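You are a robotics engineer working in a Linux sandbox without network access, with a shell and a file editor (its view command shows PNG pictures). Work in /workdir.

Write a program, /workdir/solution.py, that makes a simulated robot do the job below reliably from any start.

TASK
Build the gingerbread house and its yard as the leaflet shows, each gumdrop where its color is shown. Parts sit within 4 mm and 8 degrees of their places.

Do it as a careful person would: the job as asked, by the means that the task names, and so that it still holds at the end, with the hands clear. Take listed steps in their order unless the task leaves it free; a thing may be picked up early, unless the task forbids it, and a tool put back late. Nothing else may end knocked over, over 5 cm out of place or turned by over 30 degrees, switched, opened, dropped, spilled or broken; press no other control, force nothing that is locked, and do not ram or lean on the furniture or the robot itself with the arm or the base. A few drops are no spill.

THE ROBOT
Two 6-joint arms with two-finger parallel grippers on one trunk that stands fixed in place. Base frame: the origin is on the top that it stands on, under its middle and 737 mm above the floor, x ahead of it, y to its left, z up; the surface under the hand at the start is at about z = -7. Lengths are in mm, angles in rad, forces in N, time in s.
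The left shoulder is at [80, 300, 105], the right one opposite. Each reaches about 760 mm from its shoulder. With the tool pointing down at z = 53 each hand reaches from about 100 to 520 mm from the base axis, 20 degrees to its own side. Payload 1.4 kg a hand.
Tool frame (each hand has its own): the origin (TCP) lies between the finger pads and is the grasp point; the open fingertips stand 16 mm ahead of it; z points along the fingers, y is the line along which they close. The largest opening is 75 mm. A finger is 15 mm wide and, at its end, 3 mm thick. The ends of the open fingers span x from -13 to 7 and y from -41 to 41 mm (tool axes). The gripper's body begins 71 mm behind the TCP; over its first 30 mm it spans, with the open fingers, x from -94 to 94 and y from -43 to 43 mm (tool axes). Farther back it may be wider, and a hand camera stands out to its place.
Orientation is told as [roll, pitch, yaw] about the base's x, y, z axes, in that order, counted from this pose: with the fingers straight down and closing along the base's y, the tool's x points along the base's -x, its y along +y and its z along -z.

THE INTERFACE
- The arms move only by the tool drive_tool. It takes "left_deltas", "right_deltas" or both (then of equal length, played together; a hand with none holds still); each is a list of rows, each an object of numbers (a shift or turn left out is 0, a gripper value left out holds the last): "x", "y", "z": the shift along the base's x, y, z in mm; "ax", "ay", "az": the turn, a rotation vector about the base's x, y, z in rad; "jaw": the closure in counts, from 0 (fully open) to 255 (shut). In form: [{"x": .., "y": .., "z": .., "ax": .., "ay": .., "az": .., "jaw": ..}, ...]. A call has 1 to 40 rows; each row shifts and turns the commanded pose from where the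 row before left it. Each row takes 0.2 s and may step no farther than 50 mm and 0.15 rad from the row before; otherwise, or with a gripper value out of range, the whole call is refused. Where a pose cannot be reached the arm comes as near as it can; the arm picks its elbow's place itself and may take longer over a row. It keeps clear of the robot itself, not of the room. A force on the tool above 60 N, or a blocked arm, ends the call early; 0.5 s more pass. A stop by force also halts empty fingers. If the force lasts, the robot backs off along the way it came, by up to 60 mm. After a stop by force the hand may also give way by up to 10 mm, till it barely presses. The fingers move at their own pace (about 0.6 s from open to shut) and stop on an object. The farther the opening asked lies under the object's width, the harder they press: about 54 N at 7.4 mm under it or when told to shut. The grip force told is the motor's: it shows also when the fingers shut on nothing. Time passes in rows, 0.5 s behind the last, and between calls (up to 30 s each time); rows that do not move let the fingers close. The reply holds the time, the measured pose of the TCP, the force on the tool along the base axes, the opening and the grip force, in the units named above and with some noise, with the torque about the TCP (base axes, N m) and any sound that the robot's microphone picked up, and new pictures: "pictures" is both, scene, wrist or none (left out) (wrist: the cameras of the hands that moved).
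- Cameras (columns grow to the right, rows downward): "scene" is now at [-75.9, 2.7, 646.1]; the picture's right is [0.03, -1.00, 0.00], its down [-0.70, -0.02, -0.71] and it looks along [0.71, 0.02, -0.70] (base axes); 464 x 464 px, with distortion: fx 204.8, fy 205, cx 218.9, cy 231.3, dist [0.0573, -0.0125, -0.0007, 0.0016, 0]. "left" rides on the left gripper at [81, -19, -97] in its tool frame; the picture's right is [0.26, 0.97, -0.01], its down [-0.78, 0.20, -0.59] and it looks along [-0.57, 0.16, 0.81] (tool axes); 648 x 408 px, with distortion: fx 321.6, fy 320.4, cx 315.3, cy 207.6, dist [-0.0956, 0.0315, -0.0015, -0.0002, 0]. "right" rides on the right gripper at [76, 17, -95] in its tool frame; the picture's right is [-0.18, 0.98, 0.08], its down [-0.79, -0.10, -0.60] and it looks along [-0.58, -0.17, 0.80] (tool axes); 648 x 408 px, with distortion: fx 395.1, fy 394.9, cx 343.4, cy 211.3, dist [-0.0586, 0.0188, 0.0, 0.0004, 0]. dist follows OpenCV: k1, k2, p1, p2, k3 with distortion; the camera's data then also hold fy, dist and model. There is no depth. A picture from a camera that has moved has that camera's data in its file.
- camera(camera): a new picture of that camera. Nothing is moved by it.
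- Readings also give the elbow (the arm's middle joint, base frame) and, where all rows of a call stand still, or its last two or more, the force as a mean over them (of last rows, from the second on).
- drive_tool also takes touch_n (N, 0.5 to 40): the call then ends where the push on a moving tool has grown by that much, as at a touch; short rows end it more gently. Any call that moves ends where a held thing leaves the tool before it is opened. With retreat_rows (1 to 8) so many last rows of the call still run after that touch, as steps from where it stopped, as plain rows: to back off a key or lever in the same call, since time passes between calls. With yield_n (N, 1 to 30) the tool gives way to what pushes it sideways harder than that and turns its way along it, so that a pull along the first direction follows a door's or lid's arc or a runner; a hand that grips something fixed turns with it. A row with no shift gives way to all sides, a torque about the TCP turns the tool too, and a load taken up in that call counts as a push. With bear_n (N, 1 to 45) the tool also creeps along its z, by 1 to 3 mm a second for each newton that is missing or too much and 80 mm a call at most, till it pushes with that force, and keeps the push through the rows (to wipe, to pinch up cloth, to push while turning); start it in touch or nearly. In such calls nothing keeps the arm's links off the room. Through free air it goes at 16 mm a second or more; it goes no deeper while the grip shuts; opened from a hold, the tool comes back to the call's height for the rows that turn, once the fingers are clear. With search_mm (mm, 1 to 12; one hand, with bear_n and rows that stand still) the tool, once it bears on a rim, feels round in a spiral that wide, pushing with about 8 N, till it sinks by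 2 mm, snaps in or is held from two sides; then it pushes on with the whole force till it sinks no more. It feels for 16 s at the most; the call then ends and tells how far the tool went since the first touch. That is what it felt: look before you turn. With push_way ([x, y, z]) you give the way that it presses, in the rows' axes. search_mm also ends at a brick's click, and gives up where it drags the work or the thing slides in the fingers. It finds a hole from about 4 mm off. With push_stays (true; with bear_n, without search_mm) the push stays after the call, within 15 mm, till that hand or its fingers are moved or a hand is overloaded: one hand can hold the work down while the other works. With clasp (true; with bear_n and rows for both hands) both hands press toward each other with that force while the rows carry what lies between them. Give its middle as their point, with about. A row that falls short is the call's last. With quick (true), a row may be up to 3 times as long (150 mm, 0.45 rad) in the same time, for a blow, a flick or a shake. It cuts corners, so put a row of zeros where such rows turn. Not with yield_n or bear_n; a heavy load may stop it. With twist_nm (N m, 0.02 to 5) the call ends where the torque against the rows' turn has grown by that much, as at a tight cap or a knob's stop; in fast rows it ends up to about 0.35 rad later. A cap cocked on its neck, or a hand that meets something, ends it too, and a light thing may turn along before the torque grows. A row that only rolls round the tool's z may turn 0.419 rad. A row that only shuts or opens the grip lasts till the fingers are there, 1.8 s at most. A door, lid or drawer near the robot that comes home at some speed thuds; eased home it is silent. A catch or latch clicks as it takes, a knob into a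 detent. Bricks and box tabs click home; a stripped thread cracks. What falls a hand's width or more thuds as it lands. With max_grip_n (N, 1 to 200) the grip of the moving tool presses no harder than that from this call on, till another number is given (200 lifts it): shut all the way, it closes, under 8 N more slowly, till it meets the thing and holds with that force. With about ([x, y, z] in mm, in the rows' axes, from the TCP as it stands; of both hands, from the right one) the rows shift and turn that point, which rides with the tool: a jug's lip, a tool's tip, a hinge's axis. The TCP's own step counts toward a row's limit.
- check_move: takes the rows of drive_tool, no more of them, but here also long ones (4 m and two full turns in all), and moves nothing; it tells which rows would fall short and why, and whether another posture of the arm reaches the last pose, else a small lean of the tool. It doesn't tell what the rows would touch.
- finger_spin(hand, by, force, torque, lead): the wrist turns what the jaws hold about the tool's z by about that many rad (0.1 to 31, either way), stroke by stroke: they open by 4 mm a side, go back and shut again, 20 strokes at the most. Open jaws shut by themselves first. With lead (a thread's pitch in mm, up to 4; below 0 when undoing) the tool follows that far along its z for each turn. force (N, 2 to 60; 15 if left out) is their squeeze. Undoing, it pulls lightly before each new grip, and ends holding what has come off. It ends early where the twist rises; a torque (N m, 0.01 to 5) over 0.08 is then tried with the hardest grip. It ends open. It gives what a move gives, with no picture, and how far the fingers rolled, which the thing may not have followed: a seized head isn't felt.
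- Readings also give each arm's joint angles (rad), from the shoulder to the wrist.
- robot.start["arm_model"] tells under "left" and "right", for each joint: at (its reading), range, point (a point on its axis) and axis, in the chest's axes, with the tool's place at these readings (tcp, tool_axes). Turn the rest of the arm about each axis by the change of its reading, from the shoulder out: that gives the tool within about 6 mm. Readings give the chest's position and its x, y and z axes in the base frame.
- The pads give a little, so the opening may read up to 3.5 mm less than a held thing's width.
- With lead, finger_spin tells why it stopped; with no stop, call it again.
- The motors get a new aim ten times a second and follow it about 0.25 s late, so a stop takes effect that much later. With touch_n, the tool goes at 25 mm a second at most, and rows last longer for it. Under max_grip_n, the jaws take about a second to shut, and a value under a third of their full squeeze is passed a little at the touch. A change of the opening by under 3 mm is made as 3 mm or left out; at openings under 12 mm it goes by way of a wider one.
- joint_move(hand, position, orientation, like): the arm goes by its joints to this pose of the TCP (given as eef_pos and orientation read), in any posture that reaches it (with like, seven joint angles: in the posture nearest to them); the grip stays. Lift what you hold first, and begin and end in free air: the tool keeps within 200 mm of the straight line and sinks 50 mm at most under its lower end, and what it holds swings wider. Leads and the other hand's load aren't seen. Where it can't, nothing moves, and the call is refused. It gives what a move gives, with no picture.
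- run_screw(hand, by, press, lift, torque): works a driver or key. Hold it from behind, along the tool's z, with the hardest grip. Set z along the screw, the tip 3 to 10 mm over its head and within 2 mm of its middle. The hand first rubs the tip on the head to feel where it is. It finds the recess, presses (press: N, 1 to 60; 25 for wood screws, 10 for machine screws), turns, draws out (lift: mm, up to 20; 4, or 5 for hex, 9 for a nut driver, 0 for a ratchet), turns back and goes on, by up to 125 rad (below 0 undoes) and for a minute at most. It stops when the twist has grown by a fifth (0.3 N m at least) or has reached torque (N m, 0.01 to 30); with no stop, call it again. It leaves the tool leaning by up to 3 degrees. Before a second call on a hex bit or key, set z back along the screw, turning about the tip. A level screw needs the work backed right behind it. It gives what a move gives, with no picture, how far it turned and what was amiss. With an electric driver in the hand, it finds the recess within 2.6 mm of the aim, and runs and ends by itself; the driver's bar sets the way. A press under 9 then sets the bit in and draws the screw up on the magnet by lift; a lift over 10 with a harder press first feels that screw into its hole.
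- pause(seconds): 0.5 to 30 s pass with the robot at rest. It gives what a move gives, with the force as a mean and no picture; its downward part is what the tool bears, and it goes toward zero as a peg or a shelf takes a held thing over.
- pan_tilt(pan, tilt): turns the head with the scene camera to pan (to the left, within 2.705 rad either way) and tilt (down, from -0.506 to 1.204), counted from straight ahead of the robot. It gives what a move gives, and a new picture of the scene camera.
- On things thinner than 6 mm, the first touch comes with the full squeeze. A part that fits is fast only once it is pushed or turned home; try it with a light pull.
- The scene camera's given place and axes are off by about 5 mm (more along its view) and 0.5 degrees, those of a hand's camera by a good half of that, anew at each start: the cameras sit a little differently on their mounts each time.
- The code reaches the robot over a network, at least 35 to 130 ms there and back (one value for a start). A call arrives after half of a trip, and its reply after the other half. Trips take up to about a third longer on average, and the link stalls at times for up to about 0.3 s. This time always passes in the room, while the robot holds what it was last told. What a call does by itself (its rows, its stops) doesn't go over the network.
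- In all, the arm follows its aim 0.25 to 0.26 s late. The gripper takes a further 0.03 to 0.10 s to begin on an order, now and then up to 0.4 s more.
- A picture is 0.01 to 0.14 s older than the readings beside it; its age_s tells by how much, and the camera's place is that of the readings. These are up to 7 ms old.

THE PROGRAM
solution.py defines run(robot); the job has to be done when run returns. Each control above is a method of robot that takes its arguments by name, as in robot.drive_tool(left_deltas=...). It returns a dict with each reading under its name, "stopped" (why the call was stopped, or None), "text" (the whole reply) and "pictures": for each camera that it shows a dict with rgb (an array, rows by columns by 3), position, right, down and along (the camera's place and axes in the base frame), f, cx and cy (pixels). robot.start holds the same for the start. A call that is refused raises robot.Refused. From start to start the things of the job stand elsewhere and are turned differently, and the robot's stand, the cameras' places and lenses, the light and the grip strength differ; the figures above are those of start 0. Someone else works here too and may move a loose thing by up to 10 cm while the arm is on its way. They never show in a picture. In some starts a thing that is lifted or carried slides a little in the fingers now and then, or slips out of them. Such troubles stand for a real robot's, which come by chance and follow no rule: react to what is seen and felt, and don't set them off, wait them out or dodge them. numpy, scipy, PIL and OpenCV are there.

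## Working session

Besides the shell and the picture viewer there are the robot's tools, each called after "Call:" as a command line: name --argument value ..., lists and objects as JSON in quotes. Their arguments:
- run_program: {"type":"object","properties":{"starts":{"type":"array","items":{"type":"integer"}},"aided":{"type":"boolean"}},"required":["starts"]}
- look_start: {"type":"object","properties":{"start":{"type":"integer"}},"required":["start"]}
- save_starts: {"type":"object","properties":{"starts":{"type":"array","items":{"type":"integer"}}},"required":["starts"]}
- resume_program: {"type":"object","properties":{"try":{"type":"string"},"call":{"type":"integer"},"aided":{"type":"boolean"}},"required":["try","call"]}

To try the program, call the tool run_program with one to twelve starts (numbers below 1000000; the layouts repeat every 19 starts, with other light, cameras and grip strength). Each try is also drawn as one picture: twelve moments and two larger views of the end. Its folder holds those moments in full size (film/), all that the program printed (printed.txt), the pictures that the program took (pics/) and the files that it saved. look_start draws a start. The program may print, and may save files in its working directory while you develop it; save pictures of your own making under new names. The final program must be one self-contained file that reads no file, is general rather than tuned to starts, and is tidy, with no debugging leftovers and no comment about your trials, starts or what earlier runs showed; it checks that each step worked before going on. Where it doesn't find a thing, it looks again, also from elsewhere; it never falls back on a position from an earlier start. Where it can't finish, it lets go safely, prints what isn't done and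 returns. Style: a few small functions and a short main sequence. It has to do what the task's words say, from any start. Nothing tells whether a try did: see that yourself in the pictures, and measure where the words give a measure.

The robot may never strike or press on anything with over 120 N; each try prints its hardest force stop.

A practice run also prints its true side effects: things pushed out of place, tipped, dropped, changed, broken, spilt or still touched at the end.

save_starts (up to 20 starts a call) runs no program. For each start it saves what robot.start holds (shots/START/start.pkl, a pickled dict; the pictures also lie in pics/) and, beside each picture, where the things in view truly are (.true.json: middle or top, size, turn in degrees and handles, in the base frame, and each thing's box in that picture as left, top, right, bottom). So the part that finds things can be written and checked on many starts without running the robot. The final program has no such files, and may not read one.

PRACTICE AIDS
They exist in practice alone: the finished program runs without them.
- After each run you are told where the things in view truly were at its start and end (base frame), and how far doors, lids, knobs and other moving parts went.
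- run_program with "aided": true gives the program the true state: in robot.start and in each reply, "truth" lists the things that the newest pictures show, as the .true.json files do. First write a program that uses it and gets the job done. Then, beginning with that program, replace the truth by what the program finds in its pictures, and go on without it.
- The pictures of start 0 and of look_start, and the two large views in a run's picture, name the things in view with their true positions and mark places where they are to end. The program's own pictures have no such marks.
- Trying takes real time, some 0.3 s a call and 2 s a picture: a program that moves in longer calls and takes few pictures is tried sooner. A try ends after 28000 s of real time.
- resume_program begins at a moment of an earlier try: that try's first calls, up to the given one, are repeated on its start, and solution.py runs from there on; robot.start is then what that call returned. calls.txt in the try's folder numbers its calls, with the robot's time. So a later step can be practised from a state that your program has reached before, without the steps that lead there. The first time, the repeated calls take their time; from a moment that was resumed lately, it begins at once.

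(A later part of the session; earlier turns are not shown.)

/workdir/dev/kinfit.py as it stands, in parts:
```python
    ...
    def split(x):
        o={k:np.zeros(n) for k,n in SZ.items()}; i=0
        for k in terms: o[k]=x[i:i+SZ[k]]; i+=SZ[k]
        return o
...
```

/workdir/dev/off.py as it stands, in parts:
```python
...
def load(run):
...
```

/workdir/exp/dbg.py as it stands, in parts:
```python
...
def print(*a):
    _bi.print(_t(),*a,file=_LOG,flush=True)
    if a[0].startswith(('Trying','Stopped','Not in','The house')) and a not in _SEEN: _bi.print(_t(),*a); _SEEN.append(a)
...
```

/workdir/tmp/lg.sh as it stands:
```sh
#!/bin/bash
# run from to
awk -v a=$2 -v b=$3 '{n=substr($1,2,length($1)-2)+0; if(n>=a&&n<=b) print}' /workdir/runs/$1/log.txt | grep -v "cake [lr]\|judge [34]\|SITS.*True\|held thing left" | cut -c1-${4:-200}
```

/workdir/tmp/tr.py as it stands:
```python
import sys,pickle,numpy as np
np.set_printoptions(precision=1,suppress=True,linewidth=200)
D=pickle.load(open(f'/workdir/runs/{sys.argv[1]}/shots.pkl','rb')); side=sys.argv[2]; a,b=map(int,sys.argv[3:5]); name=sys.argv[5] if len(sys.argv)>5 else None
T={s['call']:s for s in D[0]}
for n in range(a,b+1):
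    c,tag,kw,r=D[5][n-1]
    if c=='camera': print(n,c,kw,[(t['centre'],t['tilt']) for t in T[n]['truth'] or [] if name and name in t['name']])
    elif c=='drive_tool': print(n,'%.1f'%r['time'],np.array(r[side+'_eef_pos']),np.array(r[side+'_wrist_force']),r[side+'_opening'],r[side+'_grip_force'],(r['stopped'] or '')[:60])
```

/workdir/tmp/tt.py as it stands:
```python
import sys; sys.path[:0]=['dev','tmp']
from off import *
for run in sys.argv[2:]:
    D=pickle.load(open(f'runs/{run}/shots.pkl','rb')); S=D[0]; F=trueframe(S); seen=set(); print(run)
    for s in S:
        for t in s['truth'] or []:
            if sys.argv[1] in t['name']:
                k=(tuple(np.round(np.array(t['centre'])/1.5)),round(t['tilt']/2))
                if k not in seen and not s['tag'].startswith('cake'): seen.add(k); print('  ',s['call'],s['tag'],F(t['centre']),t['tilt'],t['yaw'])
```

Call:
run_program --starts '[8,11,13,14,16,17,18,53]' --aided true

```text
start 8: the program ran to its end; ended at 1740 s after 867 calls; force stops 0; side effects: none; picture: runs/038_start8/film.png
truly, at the start (base frame, mm): gingerbread gable middle [356.0, 233.0, 61.0], turned 91.0 degrees; gingerbread wall middle [220.0, 232.0, 39.0], turned 91.0 degrees; gingerbread fence middle [341.0, 352.0, 23.0], turned 94.0 degrees; gingerbread roof middle [241.0, -235.0, 25.0], turned 103.0 degrees; gingerbread gable middle [424.0, 234.0, 61.0], turned 91.0 degrees; gingerbread wall middle [288.0, 233.0, 39.0], turned -90.0 degrees; gingerbread fence middle [437.0, 360.0, 23.0], turned 89.0 degrees; gingerbread tree middle [268.0, 390.0, 42.0], turned 86.0 degrees; gingerbread roof middle [325.0, -217.0, 25.0], turned 88.0 degrees; chocolate ridge middle [395.0, -211.0, 20.0], turned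 101.0 degrees; red gumdrop middle [414.0, -374.0, 16.0], turned -27.0 degrees; yellow gumdrop middle [478.0, -385.0, 16.0], turned 123.0 degrees; purple gumdrop middle [318.0, -410.0, 16.0], turned -164.0 degrees; pastry work board middle [320.0, 0.0, 8.0], turned -89.0 degrees; gingerbread house leaflet middle [593.0, 27.0, 127.0], turned -89.0 degrees; iced cake board middle [286.0, -1.0, 15.0], turned -89.0 degrees
truly, at the end (base frame, mm): gingerbread gable middle [356.0, 0.0, 69.0], turned 91.0 degrees; gingerbread wall middle [314.0, 38.0, 47.0], turned -179.0 degrees; gingerbread fence middle [195.0, 78.0, 30.0], turned 91.0 degrees; gingerbread tree middle [317.0, -101.0, 50.0], turned 91.0 degrees; gingerbread roof middle [315.0, -40.0, 98.0], turned 0.0 degrees; gingerbread gable middle [274.0, -1.0, 69.0], turned 90.0 degrees; gingerbread wall middle [315.0, -39.0, 47.0], turned 1.0 degrees; gingerbread fence middle [197.0, -82.0, 30.0], turned -89.0 degrees; gingerbread tree middle [314.0, 100.0, 50.0], turned -89.0 degrees; gingerbread roof middle [315.0, 39.0, 98.0], turned -180.0 degrees; chocolate ridge middle [315.0, 0.0, 116.0], turned 1.0 degrees; wafer chimney middle [315.0, 1.0, 130.0], turned 51.0 degrees; red gumdrop middle [237.0, 18.0, 24.0], turned -125.0 degrees; green gumdrop middle [237.0, -21.0, 24.0], turned -24.0 degrees; yellow gumdrop middle [199.0, 18.0, 24.0], turned -22.0 degrees; purple gumdrop middle [200.0, -21.0, 24.0], turned -84.0 degrees
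[867] The house and its yard are built.

start 11: the program ran to its end; ended at 1860 s after 919 calls; force stops 0; side effects: none; picture: runs/038_start11/film.png
truly, at the start (base frame, mm): gingerbread gable middle [424.0, 262.0, 55.0], turned 79.0 degrees; gingerbread wall middle [276.0, 281.0, 33.0], turned 86.0 degrees; gingerbread fence middle [419.0, 405.0, 17.0], turned 84.0 degrees; gingerbread tree middle [266.0, 402.0, 36.0], turned -105.0 degrees; gingerbread roof middle [243.0, -171.0, 19.0], turned -95.0 degrees; gingerbread gable middle [488.0, 248.0, 55.0], turned 85.0 degrees; gingerbread wall middle [355.0, 266.0, 33.0], turned 86.0 degrees; gingerbread fence middle [498.0, 374.0, 17.0], turned 71.0 degrees; gingerbread tree middle [332.0, 396.0, 36.0], turned 101.0 degrees; gingerbread roof middle [334.0, -169.0, 19.0], turned -82.0 degrees; chocolate ridge middle [415.0, -174.0, 15.0], turned 124.0 degrees; wafer chimney middle [500.0, -99.0, 22.0], turned -4.0 degrees; red gumdrop middle [180.0, -17.0, -1.0], turned -77.0 degrees; green gumdrop middle [499.0, -61.0, 11.0], turned 163.0 degrees; yellow gumdrop middle [460.0, -306.0, 11.0], turned 4.0 degrees; purple gumdrop middle [358.0, -288.0, 11.0], turned 128.0 degrees
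truly, at the end (base frame, mm): gingerbread gable middle [390.0, 43.0, 62.0], turned -94.0 degrees; gingerbread wall middle [352.0, 85.0, 41.0], turned 175.0 degrees; gingerbread fence middle [239.0, 133.0, 25.0], turned 86.0 degrees; gingerbread tree middle [343.0, -52.0, 44.0], turned -94.0 degrees; gingerbread roof middle [348.0, 7.0, 91.0], turned -4.0 degrees; gingerbread gable middle [309.0, 49.0, 62.0], turned 86.0 degrees; gingerbread wall middle [347.0, 7.0, 41.0], turned 176.0 degrees; gingerbread fence middle [228.0, -24.0, 25.0], turned -94.0 degrees; gingerbread tree middle [357.0, 145.0, 44.0], turned -94.0 degrees; gingerbread roof middle [354.0, 85.0, 91.0], turned -4.0 degrees; chocolate ridge middle [350.0, 47.0, 109.0], turned 176.0 degrees; wafer chimney middle [351.0, 48.0, 123.0], turned 26.0 degrees; red gumdrop middle [275.0, 71.0, 21.0], turned -75.0 degrees; green gumdrop middle [272.0, 33.0, 20.0], turned 39.0 degrees; yellow gumdrop middle [238.0, 73.0, 19.0], turned -155.0 degrees; purple gumdrop middle [235.0, 35.0, 19.0], turned -166.0 degrees
[611] Trying again: the tree slipped out of the fingers.
[919] The house and its yard are built.

start 13: the program ran to its end; ended at 1747 s after 878 calls; force stops 0; side effects: none; picture: runs/038_start13/film.png
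truly, at the start (base frame, mm): gingerbread gable middle [352.0, 226.0, 61.0], turned 87.0 degrees; gingerbread wall middle [241.0, 229.0, 40.0], turned 101.0 degrees; gingerbread fence middle [358.0, 357.0, 24.0], turned 87.0 degrees; gingerbread tree middle [247.0, 365.0, 43.0], turned 92.0 degrees; gingerbread roof middle [211.0, -210.0, 27.0], turned 97.0 degrees; gingerbread gable middle [397.0, 212.0, 61.0], turned 105.0 degrees; gingerbread wall middle [302.0, 226.0, 40.0], turned 83.0 degrees; gingerbread fence middle [445.0, 347.0, 24.0], turned 103.0 degrees; gingerbread tree middle [293.0, 360.0, 43.0], turned 92.0 degrees; gingerbread roof middle [291.0, -228.0, 27.0], turned 96.0 degrees; chocolate ridge middle [369.0, -219.0, 22.0], turned -93.0 degrees; red gumdrop middle [401.0, -300.0, 18.0], turned 47.0 degrees; green gumdrop middle [359.0, -306.0, 18.0], turned -16.0 degrees; yellow gumdrop middle [354.0, -360.0, 18.0], turned 67.0 degrees; purple gumdrop middle [157.0, -228.0, 18.0], turned -77.0 degrees; gingerbread house leaflet middle [580.0, 31.0, 124.0], turned -95.0 degrees
truly, at the end (base frame, mm): gingerbread gable middle [261.0, 7.0, 69.0], turned 87.0 degrees; gingerbread wall middle [302.0, 42.0, 48.0], turned 177.0 degrees; gingerbread fence middle [189.0, 86.0, 32.0], turned -93.0 degrees; gingerbread tree middle [296.0, -92.0, 50.0], turned -93.0 degrees; gingerbread roof middle [303.0, 43.0, 97.0], turned 177.0 degrees; gingerbread gable middle [339.0, 3.0, 69.0], turned 88.0 degrees; gingerbread wall middle [298.0, -33.0, 48.0], turned 177.0 degrees; gingerbread fence middle [182.0, -68.0, 32.0], turned -93.0 degrees; gingerbread tree middle [304.0, 101.0, 50.0], turned -93.0 degrees; gingerbread roof middle [299.0, -33.0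, 97.0], turned 177.0 degrees; chocolate ridge middle [300.0, 6.0, 114.0], turned 177.0 degrees; wafer chimney middle [299.0, 6.0, 128.0], turned -160.0 degrees; red gumdrop middle [226.0, 27.0, 26.0], turned -44.0 degrees; green gumdrop middle [224.0, -11.0, 26.0], turned 7.0 degrees; yellow gumdrop middle [190.0, 28.0, 26.0], turned -93.0 degrees; purple gumdrop middle [189.0, -10.0, 26.0], turned 90.0 degrees
[878] The house and its yard are built.

start 14: the program ran to its end; ended at 1785 s after 898 calls; force stops 0; side effects: none; picture: runs/038_start14/film.png
truly, at the start (base frame, mm): gingerbread gable middle [385.0, 214.0, 58.0], turned 83.0 degrees; gingerbread wall middle [280.0, 217.0, 36.0], turned 85.0 degrees; gingerbread fence middle [390.0, 345.0, 20.0], turned 66.0 degrees; gingerbread tree middle [299.0, 342.0, 39.0], turned -103.0 degrees; gingerbread roof middle [217.0, -257.0, 22.0], turned 96.0 degrees; gingerbread gable middle [468.0, 196.0, 58.0], turned 84.0 degrees; gingerbread wall middle [317.0, 204.0, 36.0], turned 88.0 degrees; gingerbread fence middle [502.0, 318.0, 20.0], turned 98.0 degrees; gingerbread tree middle [330.0, 337.0, 39.0], turned 97.0 degrees; gingerbread roof middle [307.0, -238.0, 22.0], turned 102.0 degrees; chocolate ridge middle [395.0, -258.0, 17.0], turned -96.0 degrees; green gumdrop middle [442.0, -123.0, 13.0], turned -112.0 degrees; yellow gumdrop middle [425.0, -417.0, 13.0], turned 21.0 degrees; purple gumdrop middle [372.0, -466.0, 2.0], turned 24.0 degrees; marzipan pumpkin middle [436.0, -158.0, 17.0], turned 11.0 degrees; pastry work board middle [340.0, -24.0, 5.0], turned -96.0 degrees
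truly, at the end (base frame, mm): gingerbread gable middle [376.0, -28.0, 66.0], turned 84.0 degrees; gingerbread wall middle [339.0, 15.0, 44.0], turned 174.0 degrees; gingerbread fence middle [225.0, 66.0, 27.0], turned -96.0 degrees; gingerbread tree middle [326.0, -123.0, 47.0], turned 84.0 degrees; gingerbread roof middle [331.0, -63.0, 95.0], turned 174.0 degrees; gingerbread gable middle [295.0, -20.0, 66.0], turned 84.0 degrees; gingerbread wall middle [331.0, -63.0, 44.0], turned 174.0 degrees; gingerbread fence middle [210.0, -92.0, 27.0], turned -96.0 degrees; gingerbread tree middle [345.0, 76.0, 47.0], turned -96.0 degrees; gingerbread roof middle [340.0, 15.0, 95.0], turned 174.0 degrees; chocolate ridge middle [335.0, -24.0, 113.0], turned 174.0 degrees; wafer chimney middle [336.0, -24.0, 127.0], turned 171.0 degrees; yellow gumdrop middle [224.0, 6.0, 21.0], turned 33.0 degrees; purple gumdrop middle [219.0, -32.0, 21.0], turned -162.0 degrees; marzipan pumpkin middle [256.0, -96.0, 25.0], turned 18.0 degrees; iced cake board middle [306.0, -21.0, 12.0], turned -96.0 degrees
[898] The house and its yard are built.

start 16: the program ran to its end; ended at 1780 s after 930 calls; force stops 0; side effects: none; picture: runs/038_start16/film.png
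truly, at the start (base frame, mm): gingerbread gable middle [380.0, 245.0, 63.0], turned 96.0 degrees; gingerbread wall middle [246.0, 231.0, 41.0], turned 96.0 degrees; gingerbread fence middle [386.0, 370.0, 25.0], turned 91.0 degrees; gingerbread tree middle [250.0, 351.0, 44.0], turned 82.0 degrees; gingerbread roof middle [295.0, -214.0, 27.0], turned 101.0 degrees; gingerbread gable middle [429.0, 239.0, 63.0], turned 114.0 degrees; gingerbread wall middle [313.0, 238.0, 41.0], turned 96.0 degrees; gingerbread fence middle [415.0, 404.0, 25.0], turned 102.0 degrees; gingerbread tree middle [281.0, 363.0, 44.0], turned 87.0 degrees; gingerbread roof middle [390.0, -205.0, 27.0], turned 91.0 degrees; chocolate ridge middle [468.0, -207.0, 22.0], turned -84.0 degrees; wafer chimney middle [544.0, -308.0, 30.0], turned 170.0 degrees; red gumdrop middle [514.0, -107.0, 19.0], turned -128.0 degrees; green gumdrop middle [276.0, -351.0, 19.0], turned -88.0 degrees; purple gumdrop middle [396.0, -431.0, 7.0], turned -130.0 degrees; marzipan pumpkin middle [565.0, -212.0, 11.0], turned 168.0 degrees
truly, at the end (base frame, mm): gingerbread gable middle [321.0, 6.0, 71.0], turned 96.0 degrees; gingerbread wall middle [358.0, 48.0, 49.0], turned -174.0 degrees; gingerbread fence middle [236.0, 76.0, 33.0], turned 96.0 degrees; gingerbread tree middle [351.0, 109.0, 52.0], turned -84.0 degrees; gingerbread roof middle [366.0, -29.0, 100.0], turned 6.0 degrees; gingerbread gable middle [402.0, 14.0, 71.0], turned 96.0 degrees; gingerbread wall middle [366.0, -29.0, 49.0], turned -174.0 degrees; gingerbread fence middle [253.0, -82.0, 33.0], turned 96.0 degrees; gingerbread tree middle [372.0, -90.0, 52.0], turned 96.0 degrees; gingerbread roof middle [359.0, 49.0, 100.0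], turned -174.0 degrees; chocolate ridge middle [362.0, 10.0, 118.0], turned -174.0 degrees; wafer chimney middle [363.0, 11.0, 132.0], turned -139.0 degrees; red gumdrop middle [282.0, 21.0, 26.0], turned 115.0 degrees; green gumdrop middle [286.0, -18.0, 26.0], turned -38.0 degrees; yellow gumdrop middle [246.0, 16.0, 26.0], turned 0.0 degrees; purple gumdrop middle [250.0, -21.0, 26.0], turned 110.0 degrees
[930] The house and its yard are built.

start 17: the program ran to its end; ended at 1859 s after 933 calls; force stops 0; side effects: none; picture: runs/038_start17/film.png
truly, at the start (base frame, mm): gingerbread gable middle [390.0, 181.0, 55.0], turned -90.0 degrees; gingerbread wall middle [274.0, 180.0, 34.0], turned -87.0 degrees; gingerbread fence middle [392.0, 323.0, 18.0], turned -91.0 degrees; gingerbread tree middle [275.0, 311.0, 37.0], turned 94.0 degrees; gingerbread roof middle [236.0, -267.0, 21.0], turned 90.0 degrees; gingerbread gable middle [455.0, 180.0, 55.0], turned -90.0 degrees; gingerbread wall middle [325.0, 182.0, 34.0], turned 89.0 degrees; gingerbread fence middle [476.0, 307.0, 18.0], turned 93.0 degrees; gingerbread tree middle [327.0, 313.0, 37.0], turned 89.0 degrees; gingerbread roof middle [330.0, -258.0, 21.0], turned -87.0 degrees; chocolate ridge middle [424.0, -247.0, 16.0], turned 96.0 degrees; red gumdrop middle [464.0, -402.0, 12.0], turned -99.0 degrees; green gumdrop middle [380.0, -329.0, 12.0], turned 63.0 degrees; yellow gumdrop middle [457.0, -452.0, 12.0], turned -92.0 degrees; purple gumdrop middle [485.0, -252.0, 12.0], turned 65.0 degrees; marzipan pumpkin middle [403.0, -374.0, 16.0], turned -23.0 degrees
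truly, at the end (base frame, mm): gingerbread gable middle [383.0, -42.0, 63.0], turned -91.0 degrees; gingerbread wall middle [345.0, -4.0, 42.0], turned -1.0 degrees; gingerbread fence middle [232.0, 38.0, 26.0], turned -91.0 degrees; gingerbread tree middle [342.0, -137.0, 45.0], turned 88.0 degrees; gingerbread roof middle [343.0, -79.0, 91.0], turned -1.0 degrees; gingerbread gable middle [305.0, -40.0, 63.0], turned -91.0 degrees; gingerbread wall middle [344.0, -78.0, 42.0], turned -1.0 degrees; gingerbread fence middle [229.0, -115.0, 26.0], turned 89.0 degrees; gingerbread tree middle [346.0, 56.0, 45.0], turned -91.0 degrees; gingerbread roof middle [344.0, -3.0, 91.0], turned -1.0 degrees; chocolate ridge middle [343.0, -42.0, 108.0], turned -1.0 degrees; wafer chimney middle [343.0, -41.0, 121.0], turned -41.0 degrees; red gumdrop middle [269.0, -21.0, 20.0], turned -8.0 degrees; green gumdrop middle [270.0, -59.0, 20.0], turned -34.0 degrees; yellow gumdrop middle [234.0, -21.0, 20.0], turned 117.0 degrees; purple gumdrop middle [233.0, -57.0, 20.0], turned -85.0 degrees
[933] The house and its yard are built.

start 18: the program ran to its end; ended at 1743 s after 867 calls; force stops 0; side effects: none; picture: runs/038_start18/film.png
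truly, at the start (base frame, mm): gingerbread gable middle [399.0, 197.0, 55.0], turned 94.0 degrees; gingerbread wall middle [265.0, 187.0, 34.0], turned 94.0 degrees; gingerbread fence middle [371.0, 337.0, 17.0], turned 87.0 degrees; gingerbread tree middle [277.0, 325.0, 36.0], turned 87.0 degrees; gingerbread roof middle [299.0, -279.0, 20.0], turned 111.0 degrees; gingerbread gable middle [447.0, 200.0, 55.0], turned 91.0 degrees; gingerbread wall middle [346.0, 196.0, 34.0], turned 90.0 degrees; gingerbread fence middle [479.0, 331.0, 17.0], turned -99.0 degrees; gingerbread tree middle [323.0, 326.0, 36.0], turned 90.0 degrees; gingerbread roof middle [397.0, -267.0, 20.0], turned 88.0 degrees; chocolate ridge middle [468.0, -254.0, 15.0], turned 94.0 degrees; red gumdrop middle [512.0, -321.0, 11.0], turned 155.0 degrees; green gumdrop middle [500.0, -247.0, 11.0], turned 57.0 degrees; yellow gumdrop middle [263.0, -376.0, 11.0], turned -10.0 degrees; purple gumdrop middle [243.0, -278.0, 11.0], turned -92.0 degrees; iced cake board middle [343.0, -38.0, 10.0], turned -86.0 degrees
truly, at the end (base frame, mm): gingerbread gable middle [412.0, -32.0, 63.0], turned 94.0 degrees; gingerbread wall middle [369.0, 3.0, 41.0], turned -176.0 degrees; gingerbread fence middle [250.0, 35.0, 25.0], turned 94.0 degrees; gingerbread tree middle [378.0, -134.0, 44.0], turned 94.0 degrees; gingerbread roof middle [373.0, -74.0, 92.0], turned 4.0 degrees; gingerbread gable middle [332.0, -38.0, 63.0], turned 94.0 degrees; gingerbread wall middle [374.0, -73.0, 41.0], turned 4.0 degrees; gingerbread fence middle [261.0, -121.0, 25.0], turned 94.0 degrees; gingerbread tree middle [365.0, 64.0, 44.0], turned -86.0 degrees; gingerbread roof middle [369.0, 4.0, 92.0], turned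 -176.0 degrees; chocolate ridge middle [372.0, -34.0, 110.0], turned 4.0 degrees; wafer chimney middle [372.0, -34.0, 123.0], turned -52.0 degrees; yellow gumdrop middle [257.0, -24.0, 19.0], turned 135.0 degrees; marzipan pumpkin middle [305.0, -118.0, 23.0], turned -114.0 degrees; iced cake board middle [343.0, -38.0, 10.0], turned -86.0 degrees; pastry work board middle [376.0, -35.0, 2.0], turned -86.0 degrees
[867] The house and its yard are built.

start 53: the program ran to its end; ended at 2558 s after 1276 calls; force stops 0; side effects: ginger green broken; picture: runs/038_start53/film.png
truly, at the start (base frame, mm): gingerbread gable middle [342.0, 237.0, 60.0], turned 92.0 degrees; gingerbread wall middle [226.0, 221.0, 38.0], turned 91.0 degrees; gingerbread fence middle [382.0, 339.0, 22.0], turned 84.0 degrees; gingerbread roof middle [248.0, -241.0, 24.0], turned 79.0 degrees; gingerbread gable middle [405.0, 231.0, 60.0], turned 86.0 degrees; gingerbread wall middle [293.0, 221.0, 38.0], turned 91.0 degrees; gingerbread fence middle [406.0, 359.0, 22.0], turned 84.0 degrees; gingerbread tree middle [307.0, 354.0, 41.0], turned 82.0 degrees; gingerbread roof middle [337.0, -231.0, 24.0], turned 90.0 degrees; chocolate ridge middle [414.0, -243.0, 19.0], turned 100.0 degrees; wafer chimney middle [459.0, -180.0, 27.0], turned -161.0 degrees; green gumdrop middle [176.0, -255.0, 15.0], turned -75.0 degrees; purple gumdrop middle [364.0, -453.0, 4.0], turned 156.0 degrees; marzipan pumpkin middle [435.0, -401.0, 19.0], turned 143.0 degrees; pastry work board middle [324.0, -11.0, 7.0], turned -89.0 degrees; iced cake board middle [290.0, -11.0, 14.0], turned -89.0 degrees
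truly, at the end (base frame, mm): gingerbread gable middle [279.0, -11.0, 68.0], turned 90.0 degrees; gingerbread wall middle [319.0, 28.0, 46.0], turned -180.0 degrees; gingerbread fence middle [201.0, 68.0, 29.0], turned -90.0 degrees; gingerbread tree middle [320.0, -112.0, 49.0], turned -89.0 degrees; gingerbread roof middle [320.0, -50.0, 97.0], turned -179.0 degrees; gingerbread gable middle [360.0, -11.0, 68.0], turned 90.0 degrees; gingerbread wall middle [320.0, -50.0, 46.0], turned -179.0 degrees; gingerbread fence middle [202.0, -90.0, 29.0], turned -90.0 degrees; gingerbread tree middle [319.0, 90.0, 49.0], turned -89.0 degrees; gingerbread roof middle [321.0, 28.0, 97.0], turned -179.0 degrees; chocolate ridge middle [319.0, -11.0, 115.0], turned -179.0 degrees; wafer chimney middle [320.0, -11.0, 129.0], turned -132.0 degrees; red gumdrop middle [242.0, 8.0, 23.0], turned 26.0 degrees; yellow gumdrop middle [206.0, 7.0, 23.0], turned -151.0 degrees; purple gumdrop middle [206.0, -32.0, 23.0], turned 31.0 degrees; marzipan pumpkin middle [247.0, -91.0, 27.0], turned -170.0 degrees
[368] Trying again: the roof slipped out of the fingers.
[928] Trying again: the fingers missed the green gumdrop.
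[1076] Trying again: the right arm has no free way.
[1276] The house and its yard are built.
```

```bash
cd /workdir; export OMP_NUM_THREADS=1; tmp/lg.sh 038_start53 885 1200 170; python3 tmp/tt.py green 038_start53; python3 tmp/tr.py 038_start53 right 895 932 green
```

```text
[886]    held 2 (-0.3 -0.3 -0.1 | -0.0 0.0 0.0) q0.35 m-0.12
[889]    lower -0.7,0.6,3.5/0 0.1,-1.1,1.8/1
[893]    judge 2 (0.5 0.8 -1.0 | 0.1 -0.0 0.0) q0.53 m0.56
[900] INSPECT green gumdrop [-116.1 -241.6    2.1] moved 0.8 tilt 0 q0.59 m0.81
[900]   PLAN right cost 1.8 to [-48.2 -19.2   0. ] hold [-0.6 -1.  24.9] tilts 30 30
[904]    judge 1 (0.4 0.1 -0.0 | -0.0 -0.0 -0.0) q0.49 m0.69
[926]    grip False w15.6 17.2/0.1 16.0/0.2 15.2/0.5 14.6/0.1 13.6/0.1 12.6/0.0 11.6/0.1 10.6/0.1
[928] Trying again: the fingers missed the green gumdrop.
[946] INSPECT chimney [ 28.8   0.3 113.6] moved 0.6 tilt 1 q0.50 m0.31
[952] INSPECT green gumdrop [-117.  -241.7    2.6] moved 1.5 tilt 0 q0.37 m0.27
[952]   PLAN right cost 1.8 to [-48.2 -19.2   0. ] hold [ 0.6  1.  24.9] tilts 30 30
[956]    judge 1 (-0.3 -0.4 -0.0 | -0.0 0.0 0.0) q0.27 m0.20
[980]    grip False w15.6 17.6/0.1 16.6/0.1 15.6/0.1 14.6/0.1 13.6/0.0 12.6/0.0 11.6/0.0 10.6/0.0
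[982] Trying again: the fingers missed the green gumdrop.
[1001] INSPECT green gumdrop [-119.4 -242.9    2.4] moved 2.3 tilt 0 q0.34 m0.28
[1003] INSPECT green gumdrop [-119.6 -242.     2.2] moved 0.9 tilt 0 q0.36 m0.33
[1003]   PLAN right cost 2.5 to [-48.2 -19.2   0. ] hold [-0.  -1.1 24.9] tilts 30 30
[1007]    judge 1 (-0.4 -0.1 -0.0 | -0.0 0.0 0.0) q0.32 m0.22
[1023]    grip True w15.6 17.6/0.1 16.6/0.0 15.6/0.1 14.6/0.1 13.8/0.9 12.4/5.3
[1031]    held 2 (-7.2 4.0 2.7 | 2.0 3.6 0.0) q0.19 m-0.25
[1036]    held 2 (0.3 -0.2 0.1 | -0.0 -0.1 0.0) q0.12 m-0.41
[1039]    lower -0.0,0.7,3.2/0 0.2,0.9,2.9/1
[1043]    held 2 (-0.1 0.1 0.2 | 0.0 -0.0 -0.0) q0.12 m-0.39
[1046]    held 2 (-6.3 3.5 0.9 | 2.5 4.3 0.0) q0.30 m-0.19
[1049]    held 2 (-0.0 0.1 0.2 | 0.0 -0.0 -0.0) q0.20 m-0.40
[1052]    lower -0.4,0.3,2.5/1 0.3,-0.9,-0.0/0
[1056]    judge 2 (0.0 0.1 0.4 | -0.0 0.0 0.0) q0.32 m-0.06
[1073]    grip False w15.6 17.2/0.2 16.2/0.1 15.2/0.0 14.2/0.1 13.2/0.1 12.2/0.0 11.2/0.3 10.2/0.0
[1076] Trying again: the right arm has no free way.
[1097] FOUND 17 pictures 279 green gumdrop [-47.3 -19.8   9.6]
[1103] INSPECT green gumdrop [-47.7 -18.6  10.1] moved 1.3 tilt 0 q0.45 m0.25
[1109] INSPECT yellow gumdrop [-141.2 -357.4  -10. ] moved 1.1 tilt 92 q0.71 m0.73
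[1109]   PLAN right cost 9.4 to [ -47.3 -362.9   -4. ] hold [-14.3   3.8  11.7] tilts 26 43
[1113]    judge 1 (0.0 -0.2 0.0 | 0.0 0.0 -0.0) q0.78 m0.77
[1127]    grip True w15.6 17.2/0.0 16.2/0.5 15.6/1.5
[1135]    held 2 (-0.5 -0.2 -0.5 | 0.1 0.0 0.0) q0.55 m0.46
[1139]    held 2 (-0.2 0.1 -0.6 | 0.1 0.0 0.0) q0.55 m0.51
[1142]    lower -0.7,0.6,4.0/-0 -0.1,0.3,0.1/1
[1146]    judge 2 (-0.7 -0.9 0.4 | -0.1 0.1 -0.0) q0.26 m0.44
[1163]    grip False w15.6 17.6/0.2 16.4/0.0 15.6/0.1 14.4/0.0 13.6/0.1 12.4/0.1 11.6/0.1 10.4/0.0
[1170] INSPECT yellow gumdrop [ -46.3 -364.2    2.7] moved 4.8 tilt 0 q0.57 m0.76
[1170]   PLAN right cost 1.1 to [-84.8  19.2   0. ] hold [-0.4 -1.4 24. ] tilts 0 0
[1174]    judge 1 (-0.3 -0.4 -0.0 | 0.0 -0.0 -0.0) q0.57 m0.72
[1188]    grip True w15.6 17.6/0.1 16.4/0.1 15.6/0.0 14.6/1.0 12.8/4.6
[1196]    held 2 (0.1 0.6 1.4 | 0.0 -0.0 -0.0) q0.47 m0.58
038_start53
   44 survey [-116.56 -240.76    0.66] 0 -75.0
   931 follow [-115.57 -240.77    0.66] 0 -75.0
   1030 put green gumdrop [-50.4  -16.8   32.47] 1 89.0
   1035 put green gumdrop [-50.39 -15.81  17.56] 1 89.0
   1045 put green gumdrop [-51.39 -15.8   16.56] 1 89.0
   1048 put green gumdrop [-44.45 -17.86  15.57] 4 89.0
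   1055 put green gumdrop [-45.46 -18.85   8.61] 0 89.0
895 1725.7 [ 184.  -116.   168.4] [ 0.9 -0.3 -0.4] 14.0 0.1 
896 camera {'camera': 'right'} [([176.0, -255.0, 15.0], 0)]
897 1733.9 [ 218.9 -199.3   53.8] [-0.4  0.   0. ] 14.0 0.1 
898 camera {'camera': 'right'} [([176.0, -255.0, 15.0], 0)]
899 1739.6 [ 211.6 -307.7   42.4] [-0.7  0.   0.5] 14.0 0.1 
900 camera {'camera': 'right'} [([176.0, -255.0, 15.0], 0)]
901 1748.8 [ 211.6 -307.6   42.4] [0.5 0.3 0.7] 25.2 0.1 
902 1756.5 [ 183.5 -273.9   69. ] [-0.5 -0.2 -0.9] 25.2 0.1 
903 1757.6 [ 183.  -271.4   66.1] [ 1.1 -0.6 -1.1] 25.2 0.1 
904 camera {'camera': 'right'} [([176.0, -255.0, 15.0], 0)]
905 1759.5 [ 180.4 -263.6   49.4] [-0.3 -0.7  0.3] 25.2 0.0 
906 1760.7 [ 179.4 -258.2   41.7] [0.9 0.2 0.1] 25.2 0.1 
907 1761.8 [ 178.2 -255.3   36.1] [ 1.1 -0.5  0.6] 25.2 0.2 
908 1762.8 [ 177.1 -253.3   33.9] [0.3 0.1 1. ] 25.2 0.0 
909 1763.9 [ 178.1 -255.2   34. ] [-0.4  0.3  0.1] 25.2 0.0 
910 1765.3 [ 178.1 -255.2   34. ] [ 0.1  1.1 -0.2] 25.2 0.0 
911 1766.4 [ 178.1 -255.2   34.1] [-0.5 -0.4 -0.9] 17.2 0.1 
912 1767.2 [ 178.2 -255.1   34.1] [ 0.7 -0.9 -1.1] 21.2 0.1 
913 1768.1 [ 178.1 -255.2   34.1] [-1.   0.2  0.4] 16.0 0.2 
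914 1769.4 [ 178.3 -255.2   34. ] [-0.2  0.4  0.5] 20.0 0.1 
915 1770.5 [ 178.9 -255.5   34. ] [0.5 0.1 0.4] 15.2 0.5 
916 1771.8 [ 178.9 -255.5   34. ] [-0.2 -0.6 -0.4] 19.2 0.0 
917 1773.3 [ 178.9 -255.5   34. ] [ 0.9 -0.1  1. ] 14.6 0.1 
918 1774.7 [ 178.9 -255.5   34. ] [-0.6 -0.4 -0.4] 18.6 0.1 
919 1775.8 [ 178.9 -255.5   34. ] [-0.5  0.9  0.4] 13.6 0.1 
920 1777.1 [ 178.9 -255.5   34. ] [ 0.9  0.7 -0.2] 17.6 0.0 
921 1778.0 [ 178.9 -255.5   34. ] [-0.3  0.5  0.1] 12.6 0.0 
922 1779.3 [ 178.9 -255.5   34. ] [ 0.3 -0.6 -0.3] 16.6 0.0 
923 1780.2 [ 178.9 -255.5   34. ] [0.7 0.1 0.3] 11.6 0.1 
924 1781.0 [ 178.9 -255.5   34. ] [-0.3  0.  -0.2] 15.6 0.0 
925 1782.0 [ 178.9 -255.5   34. ] [-0.2  0.3  0.4] 10.6 0.1 
926 1782.9 [ 178.9 -255.5   34. ] [0.1 0.  0.3] 14.6 0.0 
927 1784.0 [ 178.9 -255.5   34. ] [-0.7  1.2 -0.3] 25.6 0.0 
928 1786.2 [ 185.5 -276.3   68.8] [-0.2  1.3 -0.5] 25.6 0.0 
929 1791.1 [ 319.6 -339.7  280.7] [ 0.3  0.2 -0.7] 25.6 0.1 
930 1796.0 [ 319.6 -339.7  280.7] [ 1.5  0.  -0.4] 25.6 0.0 
931 camera {'camera': 'left'} [([177.0, -255.0, 15.0], 0)]
932 1801.1 [ 319.6 -339.7  280.7] [-0.4  0.7 -0.2] 25.6 0.0 
```

```bash
cd /workdir && cat exp/probe.py | head -40; cat > tmp/t65.py <<'E'
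import pickle,glob,numpy as np,sys
out=[]
for f in sorted(glob.glob('runs/03[012468]*/shots.pkl')):
    T=pickle.load(open(f,'rb'))[5]
    out.append((f.split('/')[1],[(c,tag,{k:r.get(k) for k in ('time','left_opening','right_opening','left_grip_force','right_grip_force','stopped')}) for c,tag,kw,r in T]))
pickle.dump(out,open('tmp/jaw.pkl','wb'))
E
python3 tmp/t65.py; python3 - <<'E'
import pickle
for run,T in pickle.load(open('tmp/jaw.pkl','rb')):
    if not(run.startswith('038') or '53' in run): continue
    i=0
    while i<len(T):
        if T[i][1].startswith('take') and ('gumdrop' in T[i][1] or 'pumpkin' in T[i][1]):
            j=i
            while T[j][1]==T[i][1]: j+=1
            D=[t[2] for t in T[i:j+1] if t[0]=='drive_tool']
            s=max(('left','right'),key=lambda s:len({round(d[s+'_opening']) for d in D}))
            k=next((k for k in range(2,len(D)) if D[k][s+'_opening']<D[k-1][s+'_opening']-2),None)
            if k: print(run[1:],i,T[i][1][5:8],s[0],*['%.1f/%.1f(%.1f)'%(D[m][s+'_opening'],D[m][s+'_grip_force'],D[m]['time']-D[m-1]['time']) for m in range(max(k,len(D)-7),len(D))])
            i=j
        i+=1
E
```

```text
def run(robot):
    np.set_printoptions(precision=1,suppress=True)
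    bench=Bench(robot); arm=bench.arms[1]; F=arm.base@inv(arm.shoulder)
    arm.swing_through([arm.joints + (0, -0.35, 0.1, -0.15, 0, 0), arm.parked]); arm.set_jaws(4)
    for x,y in ((125,-395),(105,-390),(80,-395),(95,-365),(60,-370),(118,-340),(120,-300)):
        yaw=np.arctan2(y+300,x-60)
        def T(z): return F@pose((x,y,z))@turned(Z,yaw)@turned(Y,0.55)@FINGERS_DOWN@pose(-16*Z)
        j,m=arm.reach(np.array([T(70),T(5)]))
        if m.min()<0: print(x,y,'limit',m); continue
        arm.swing_through([arm.parked*(0,1,1,1,1,1)+j[0]*np.eye(6)[0],arm.joints_for(T(70))]); out=[]
        for z in range(60,-1,-5):
            ok=arm.slide_to(T(z)); tip=(inv(F)@arm.tool@pose(16*Z))[:3,3]; f=arm.reply['right_wrist_force']
            if not ok or norm(f)>4: break
        print(x,y,'aim',z,'tip',tip,f,arm.reply['stopped'],[l[:200] for l in arm.reply['text'].split('\n') if 'short' in l or 'reach' in l])
        arm.slide_to(T(70))
31_start53 708 pum r 27.6/1.7(1.0) 31.6/0.1(0.9) 27.4/3.8(1.0) 27.4/3.7(1.3) 27.4/4.4(1.4) 26.8/53.9(6.6)
31_start53 1090 pum r 27.4/1.4(1.0) 31.4/0.0(1.1) 27.0/3.3(0.8) 27.0/3.2(1.4) 27.0/3.6(1.4) 27.0/3.7(10.2)
31_start53 1135 red r 15.2/0.2(1.1) 19.2/0.0(1.0) 14.6/2.2(1.1) 14.6/2.4(1.2) 14.6/2.2(1.5) 14.6/1.9(9.2)
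31_start53 1178 red l 14.4/1.7(1.1) 18.4/0.0(1.4) 12.4/4.7(1.0) 12.4/4.7(1.2) 12.4/4.4(1.4) 12.4/4.9(10.4)
31_start53 1219 gre r 14.8/2.2(1.1) 14.8/1.4(1.2) 14.8/2.4(1.5) 14.8/2.0(9.3)
31_start53 1260 yel r 11.2/0.1(0.8) 15.2/0.0(1.0) 10.4/0.5(1.1) 14.4/0.1(1.0) 25.2/0.0(1.1) 25.2/0.0(2.2) 25.2/0.0(3.5)
31_start53 1333 yel r 15.6/0.0(1.0) 10.6/0.4(1.1) 14.4/0.1(0.8) 9.6/3.3(1.1) 9.6/2.8(1.3) 9.6/2.9(1.4) 9.6/2.7(9.0)
31_start53 1375 yel r 21.6/0.1(1.0) 21.6/0.0(6.6) 21.6/0.0(1.0) 21.6/0.1(6.8)
31_start53 1408 yel l 14.8/1.9(1.1) 18.8/0.1(1.1) 14.4/2.9(1.0) 14.4/3.2(1.3) 14.4/2.6(1.4) 14.4/3.3(6.9)
31_start53 1473 yel l 14.4/1.0(1.0) 18.4/0.1(0.9) 14.0/2.4(0.8) 14.0/2.3(1.3) 14.0/2.3(1.4) 14.0/2.5(5.7)
31_start53 1517 pur r 14.8/1.3(1.1) 18.8/0.1(0.8) 14.4/2.4(1.1) 14.4/2.1(1.2) 14.4/2.6(1.5) 14.0/0.2(9.0)
31_start53 1574 pur r 15.2/1.0(1.0) 19.2/0.0(0.9) 14.8/3.6(1.0) 14.8/4.1(1.3) 14.8/3.6(1.4) 14.8/3.5(8.8)
31_start53 1617 pur r 15.0/1.1(1.1) 19.0/0.1(1.0) 14.4/2.7(1.2) 14.4/3.0(1.3) 14.4/2.5(1.4) 14.4/2.4(9.5)
31_start53 1728 yel l 15.2/1.2(1.1) 19.2/0.1(1.0) 14.4/2.1(1.0) 14.4/1.6(1.3) 14.4/1.8(1.4) 14.4/1.7(2.9)
34_start53 694 pum r 27.4/1.0(1.0) 31.4/0.1(0.9) 27.2/3.9(1.4) 27.2/4.1(1.3) 27.2/4.0(1.4) 27.2/4.3(6.7)
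34_start53 735 red r 14.6/3.7(1.1) 14.6/2.8(1.2) 14.6/2.7(1.4) 14.6/3.1(9.8)
36_start53 724 pum r 27.6/3.1(1.0) 27.6/2.8(1.3) 27.6/2.7(1.4) 27.6/2.8(9.0)
36_start53 772 red r 14.8/1.6(0.9) 14.8/1.4(1.3) 14.8/1.7(1.4) 14.8/1.5(11.0)
36_start53 825 red r 15.2/0.6(1.0) 19.2/0.0(0.9) 14.4/1.9(1.1) 14.4/2.1(2.4) 14.4/1.9(3.1) 14.4/1.6(13.7)
36_start53 875 gre r 14.8/1.8(1.0) 14.8/1.4(1.2) 14.8/2.1(1.5) 14.8/1.6(11.4)
36_start53 912 yel r 12.0/0.0(1.0) 16.0/0.0(0.9) 11.0/0.0(0.8) 15.2/0.0(1.4) 21.2/0.2(0.8) 21.2/0.0(2.2) 21.2/0.0(8.1)
36_start53 963 yel r 18.6/2.7(1.0) 18.6/2.4(1.3) 18.6/2.5(1.2) 18.6/3.1(9.5)
36_start53 1025 yel r 14.8/1.6(1.1) 14.8/2.0(1.2) 14.8/1.5(1.5) 14.8/1.8(11.2)
36_start53 1078 yel l 11.0/0.1(1.1) 15.2/0.0(1.3) 10.2/0.8(1.0) 14.2/0.1(1.4) 25.2/0.2(1.0) 25.2/0.0(2.2) 25.2/0.1(3.9)
36_start53 1153 yel l 18.2/0.2(1.1) 13.2/0.9(1.0) 17.2/0.0(1.3) 12.6/2.4(1.1) 12.6/1.6(1.2) 12.6/1.7(1.5) 12.6/2.0(5.7)
36_start53 1194 pur r 15.2/0.6(0.8) 19.2/0.0(1.1) 14.4/2.1(1.0) 14.4/2.5(1.3) 14.4/1.9(1.4) 14.4/2.5(10.2)
38_start11 675 pum r 32.2/0.1(1.0) 27.3/0.0(1.0) 31.3/0.0(1.3) 26.7/2.1(1.0) 26.7/2.0(1.2) 26.7/1.8(1.4) 26.7/2.4(6.3)
38_start11 718 red l 20.6/0.0(0.8) 15.8/0.6(0.8) 19.6/0.1(1.0) 15.1/2.9(1.0) 15.1/2.5(1.2) 15.1/2.9(1.4) 15.1/2.4(3.4)
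38_start11 766 gre r 20.7/0.0(1.3) 15.8/0.0(0.8) 19.6/0.0(0.8) 15.1/2.4(0.8) 15.1/2.8(1.4) 15.1/2.4(1.6) 15.1/1.8(14.6)
38_start11 829 yel r 20.1/0.1(0.8) 15.1/0.6(1.0) 19.2/0.1(0.8) 14.8/3.1(1.0) 14.8/3.2(1.2) 14.8/2.9(1.4) 14.8/3.3(9.7)
38_start11 871 pur r 20.8/0.1(1.3) 15.8/0.0(0.8) 19.8/0.1(1.0) 15.1/1.9(1.0) 15.1/1.6(1.3) 15.1/1.5(1.2) 15.1/2.1(8.6)
38_start13 650 pum r 32.1/0.1(1.0) 27.0/0.4(0.9) 31.1/0.1(0.8) 26.7/3.0(0.9) 26.7/3.2(1.2) 26.7/2.9(1.4) 26.7/2.6(8.1)
38_start13 694 red r 20.7/0.0(1.0) 15.6/0.1(0.9) 19.7/0.0(0.8) 15.0/1.3(0.9) 15.0/1.1(1.2) 15.0/1.6(1.4) 15.0/1.3(11.8)
38_start13 740 gre r 19.9/0.0(0.9) 15.1/0.7(1.0) 19.0/0.0(1.0) 14.6/2.7(0.9) 14.6/2.8(1.2) 14.6/2.7(1.3) 14.6/2.4(13.1)
38_start13 783 yel r 20.6/0.0(0.8) 15.6/0.0(0.9) 19.6/0.1(0.8) 15.0/1.4(0.8) 15.0/1.7(1.1) 15.0/1.5(1.4) 15.0/1.8(10.7)
38_start13 822 pur r 20.1/0.1(0.9) 15.0/0.5(0.8) 19.0/0.1(1.3) 14.5/2.6(0.9) 14.6/3.0(1.2) 14.5/2.5(1.4) 14.5/2.9(10.5)
38_start14 668 pum r 32.2/0.1(1.3) 27.8/1.7(0.9) 31.4/0.0(1.0) 27.4/4.1(0.8) 27.4/3.5(1.2) 27.4/3.8(1.4) 27.4/4.1(7.5)
38_start14 714 red r 20.4/0.0(1.0) 15.5/1.0(0.8) 19.6/0.1(1.3) 15.2/2.5(1.0) 15.2/2.7(1.2) 15.2/2.5(1.4) 15.2/2.1(10.5)
38_start14 759 gre r 21.1/0.1(0.8) 15.9/0.0(0.8) 20.0/0.0(1.3) 15.5/2.1(0.9) 15.2/1.4(1.2) 15.2/2.2(1.4) 15.2/1.5(16.6)
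38_start14 804 yel r 20.4/0.0(1.3) 15.5/1.1(1.0) 19.6/0.1(1.2) 15.2/2.6(1.0) 15.2/3.0(1.2) 15.2/2.6(1.4) 15.2/2.5(9.9)
38_start14 847 pur r 21.1/0.1(1.3) 15.9/0.1(0.8) 20.0/0.1(1.3) 15.2/1.9(0.8) 15.2/2.0(1.2) 15.2/1.8(1.3) 15.2/1.5(9.9)
38_start16 671 pum r 32.2/0.1(1.2) 27.3/0.4(1.0) 31.3/0.1(1.2) 27.0/3.9(1.0) 27.0/3.9(1.3) 27.0/4.3(1.8) 27.0/3.3(6.3)
38_start16 724 red r 20.9/0.0(0.9) 15.9/0.1(1.0) 20.0/0.0(0.7) 15.1/1.7(0.9) 15.1/1.4(1.2) 15.1/1.6(1.3) 15.1/1.1(17.2)
38_start16 775 gre r 20.3/0.1(1.2) 15.4/0.6(0.8) 19.4/0.0(0.9) 14.8/3.2(1.0) 14.8/3.3(1.1) 14.8/2.9(1.4) 14.8/2.8(8.3)
38_start16 820 yel r 20.9/0.0(1.2) 15.9/0.3(1.0) 20.0/0.1(0.7) 15.1/2.0(0.9) 15.1/2.2(1.2) 15.1/1.9(1.3) 15.1/1.9(10.0)
38_start16 871 pur r 20.3/0.1(1.2) 15.4/0.2(0.8) 19.4/0.0(0.9) 14.8/2.7(1.0) 14.8/3.3(1.1) 14.8/2.9(1.4) 14.8/2.6(10.2)
38_start17 636 pum r 32.0/0.2(1.2) 27.2/0.2(1.0) 31.2/0.0(0.8) 26.4/2.0(1.0) 26.4/2.3(1.1) 26.4/1.7(1.4) 26.4/1.1(8.2)
38_start17 682 red r 20.4/0.0(1.2) 15.2/0.0(0.8) 19.2/0.1(1.3) 14.8/1.7(0.9) 14.8/1.1(1.2) 14.8/1.3(1.4) 14.8/1.1(10.0)
38_start17 731 gre r 19.6/0.0(1.3) 14.8/1.0(1.0) 18.8/0.0(1.2) 14.4/3.0(1.0) 14.4/2.6(1.2) 14.4/2.6(1.4) 14.4/2.3(11.8)
38_start17 803 yel r 20.4/0.0(0.8) 15.2/0.3(0.8) 19.2/0.0(1.2) 14.8/1.6(1.0) 14.8/1.3(1.2) 14.8/1.2(1.4) 14.8/1.1(10.5)
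38_start17 872 pur r 19.6/0.1(0.8) 14.8/0.8(0.8) 18.8/0.0(0.8) 14.0/1.9(0.9) 14.0/3.1(1.2) 14.0/2.2(1.4) 14.0/1.9(11.0)
38_start18 648 pum r 32.2/0.0(1.3) 27.2/0.2(0.9) 31.2/0.0(0.8) 26.8/3.1(0.9) 26.8/3.0(1.2) 26.8/3.3(1.4) 26.8/2.7(5.7)
38_start18 691 red r 20.8/0.0(1.0) 15.8/0.0(0.9) 19.8/0.2(1.0) 15.0/1.5(1.0) 15.0/1.7(1.2) 15.0/1.3(1.3) 15.0/1.4(11.1)
38_start18 740 gre r 21.0/0.0(1.2) 16.0/0.0(1.2) 20.0/0.1(1.3) 15.2/1.4(0.9) 15.2/1.5(1.2) 15.2/1.4(1.4) 15.2/1.4(12.0)
38_start18 780 yel r 20.4/0.0(0.9) 15.2/0.5(1.0) 19.2/0.0(1.2) 14.8/2.2(0.8) 14.8/2.4(1.2) 14.8/2.4(1.3) 14.8/1.9(9.6)
38_start18 821 pur r 20.8/0.1(1.2) 15.8/0.0(1.0) 19.8/0.0(1.0) 15.0/1.4(0.9) 15.0/1.6(1.2) 15.0/1.4(1.4) 15.0/1.1(6.2)
38_start53 725 pum r 32.4/0.1(0.9) 27.6/1.4(1.0) 31.6/0.2(1.4) 26.8/54.7(1.1) 26.8/54.7(1.2) 26.8/54.5(1.5) 26.8/54.4(7.0)
38_start53 776 red r 20.8/0.1(1.4) 16.0/0.1(0.8) 19.8/0.1(1.0) 15.2/1.3(0.9) 15.2/0.8(1.2) 15.2/1.2(1.5) 15.2/1.0(9.6)
38_start53 841 red l 20.2/0.1(1.0) 15.2/0.1(1.1) 19.2/0.1(1.3) 14.6/1.8(1.1) 14.6/1.7(1.2) 14.6/1.9(1.5) 14.6/1.8(17.1)
38_start53 900 gre r 11.6/0.1(0.9) 15.6/0.0(0.8) 10.6/0.1(1.0) 14.6/0.0(0.9) 25.6/0.0(1.1) 25.6/0.0(2.2) 25.6/0.1(4.9)
38_start53 952 gre r 11.6/0.0(1.1) 15.6/0.0(0.8) 10.6/0.0(0.9) 14.6/0.1(0.8) 25.6/0.1(1.1) 25.6/0.2(2.2) 25.6/0.0(6.1)
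38_start53 1003 gre r 18.6/0.0(1.4) 13.8/0.9(0.8) 17.8/0.1(1.4) 12.4/5.3(0.8) 12.2/5.5(1.3) 12.2/4.9(1.4) 12.2/5.4(12.3)
38_start53 1109 yel r 21.2/0.0(1.0) 16.2/0.5(1.1) 20.2/0.0(0.8) 15.6/1.5(1.0) 15.6/1.2(1.3) 15.6/1.3(1.5) 15.6/1.3(9.0)
38_start53 1170 yel r 19.6/0.0(1.1) 14.6/1.0(0.8) 18.6/0.1(1.4) 12.8/4.6(0.9) 12.8/4.0(1.3) 12.8/4.9(1.4) 12.8/4.5(9.8)
38_start53 1219 pur r 19.8/0.0(1.1) 15.2/0.8(1.0) 19.2/0.0(1.2) 14.6/3.1(1.1) 14.6/2.6(1.3) 14.6/2.5(1.4) 14.6/2.2(10.1)
38_start8 639 pum r 33.0/0.0(1.3) 28.0/0.1(0.9) 32.1/0.0(0.8) 27.4/2.1(1.0) 27.4/2.0(1.1) 27.4/2.3(1.4) 27.4/2.0(10.3)
38_start8 684 red r 21.3/0.1(0.8) 16.2/0.2(1.0) 20.3/0.0(1.2) 15.5/2.0(0.8) 15.5/1.4(1.2) 15.5/1.3(1.4) 15.5/1.4(11.6)
38_start8 728 gre r 20.4/0.0(1.3) 15.5/0.6(1.0) 19.6/0.1(1.2) 15.1/2.4(1.0) 15.1/2.3(1.2) 15.1/2.7(1.4) 15.0/1.6(7.7)
38_start8 772 yel r 20.2/0.2(0.8) 15.3/0.7(1.0) 19.3/0.0(0.9) 14.8/2.7(1.0) 14.8/2.9(1.2) 14.8/2.7(1.4) 14.8/3.1(10.5)
38_start8 819 pur r 20.9/0.1(1.0) 15.8/0.3(1.0) 19.7/0.1(1.2) 15.3/1.7(0.8) 15.3/2.4(1.2) 15.3/2.2(1.4) 15.3/2.3(10.4)
```

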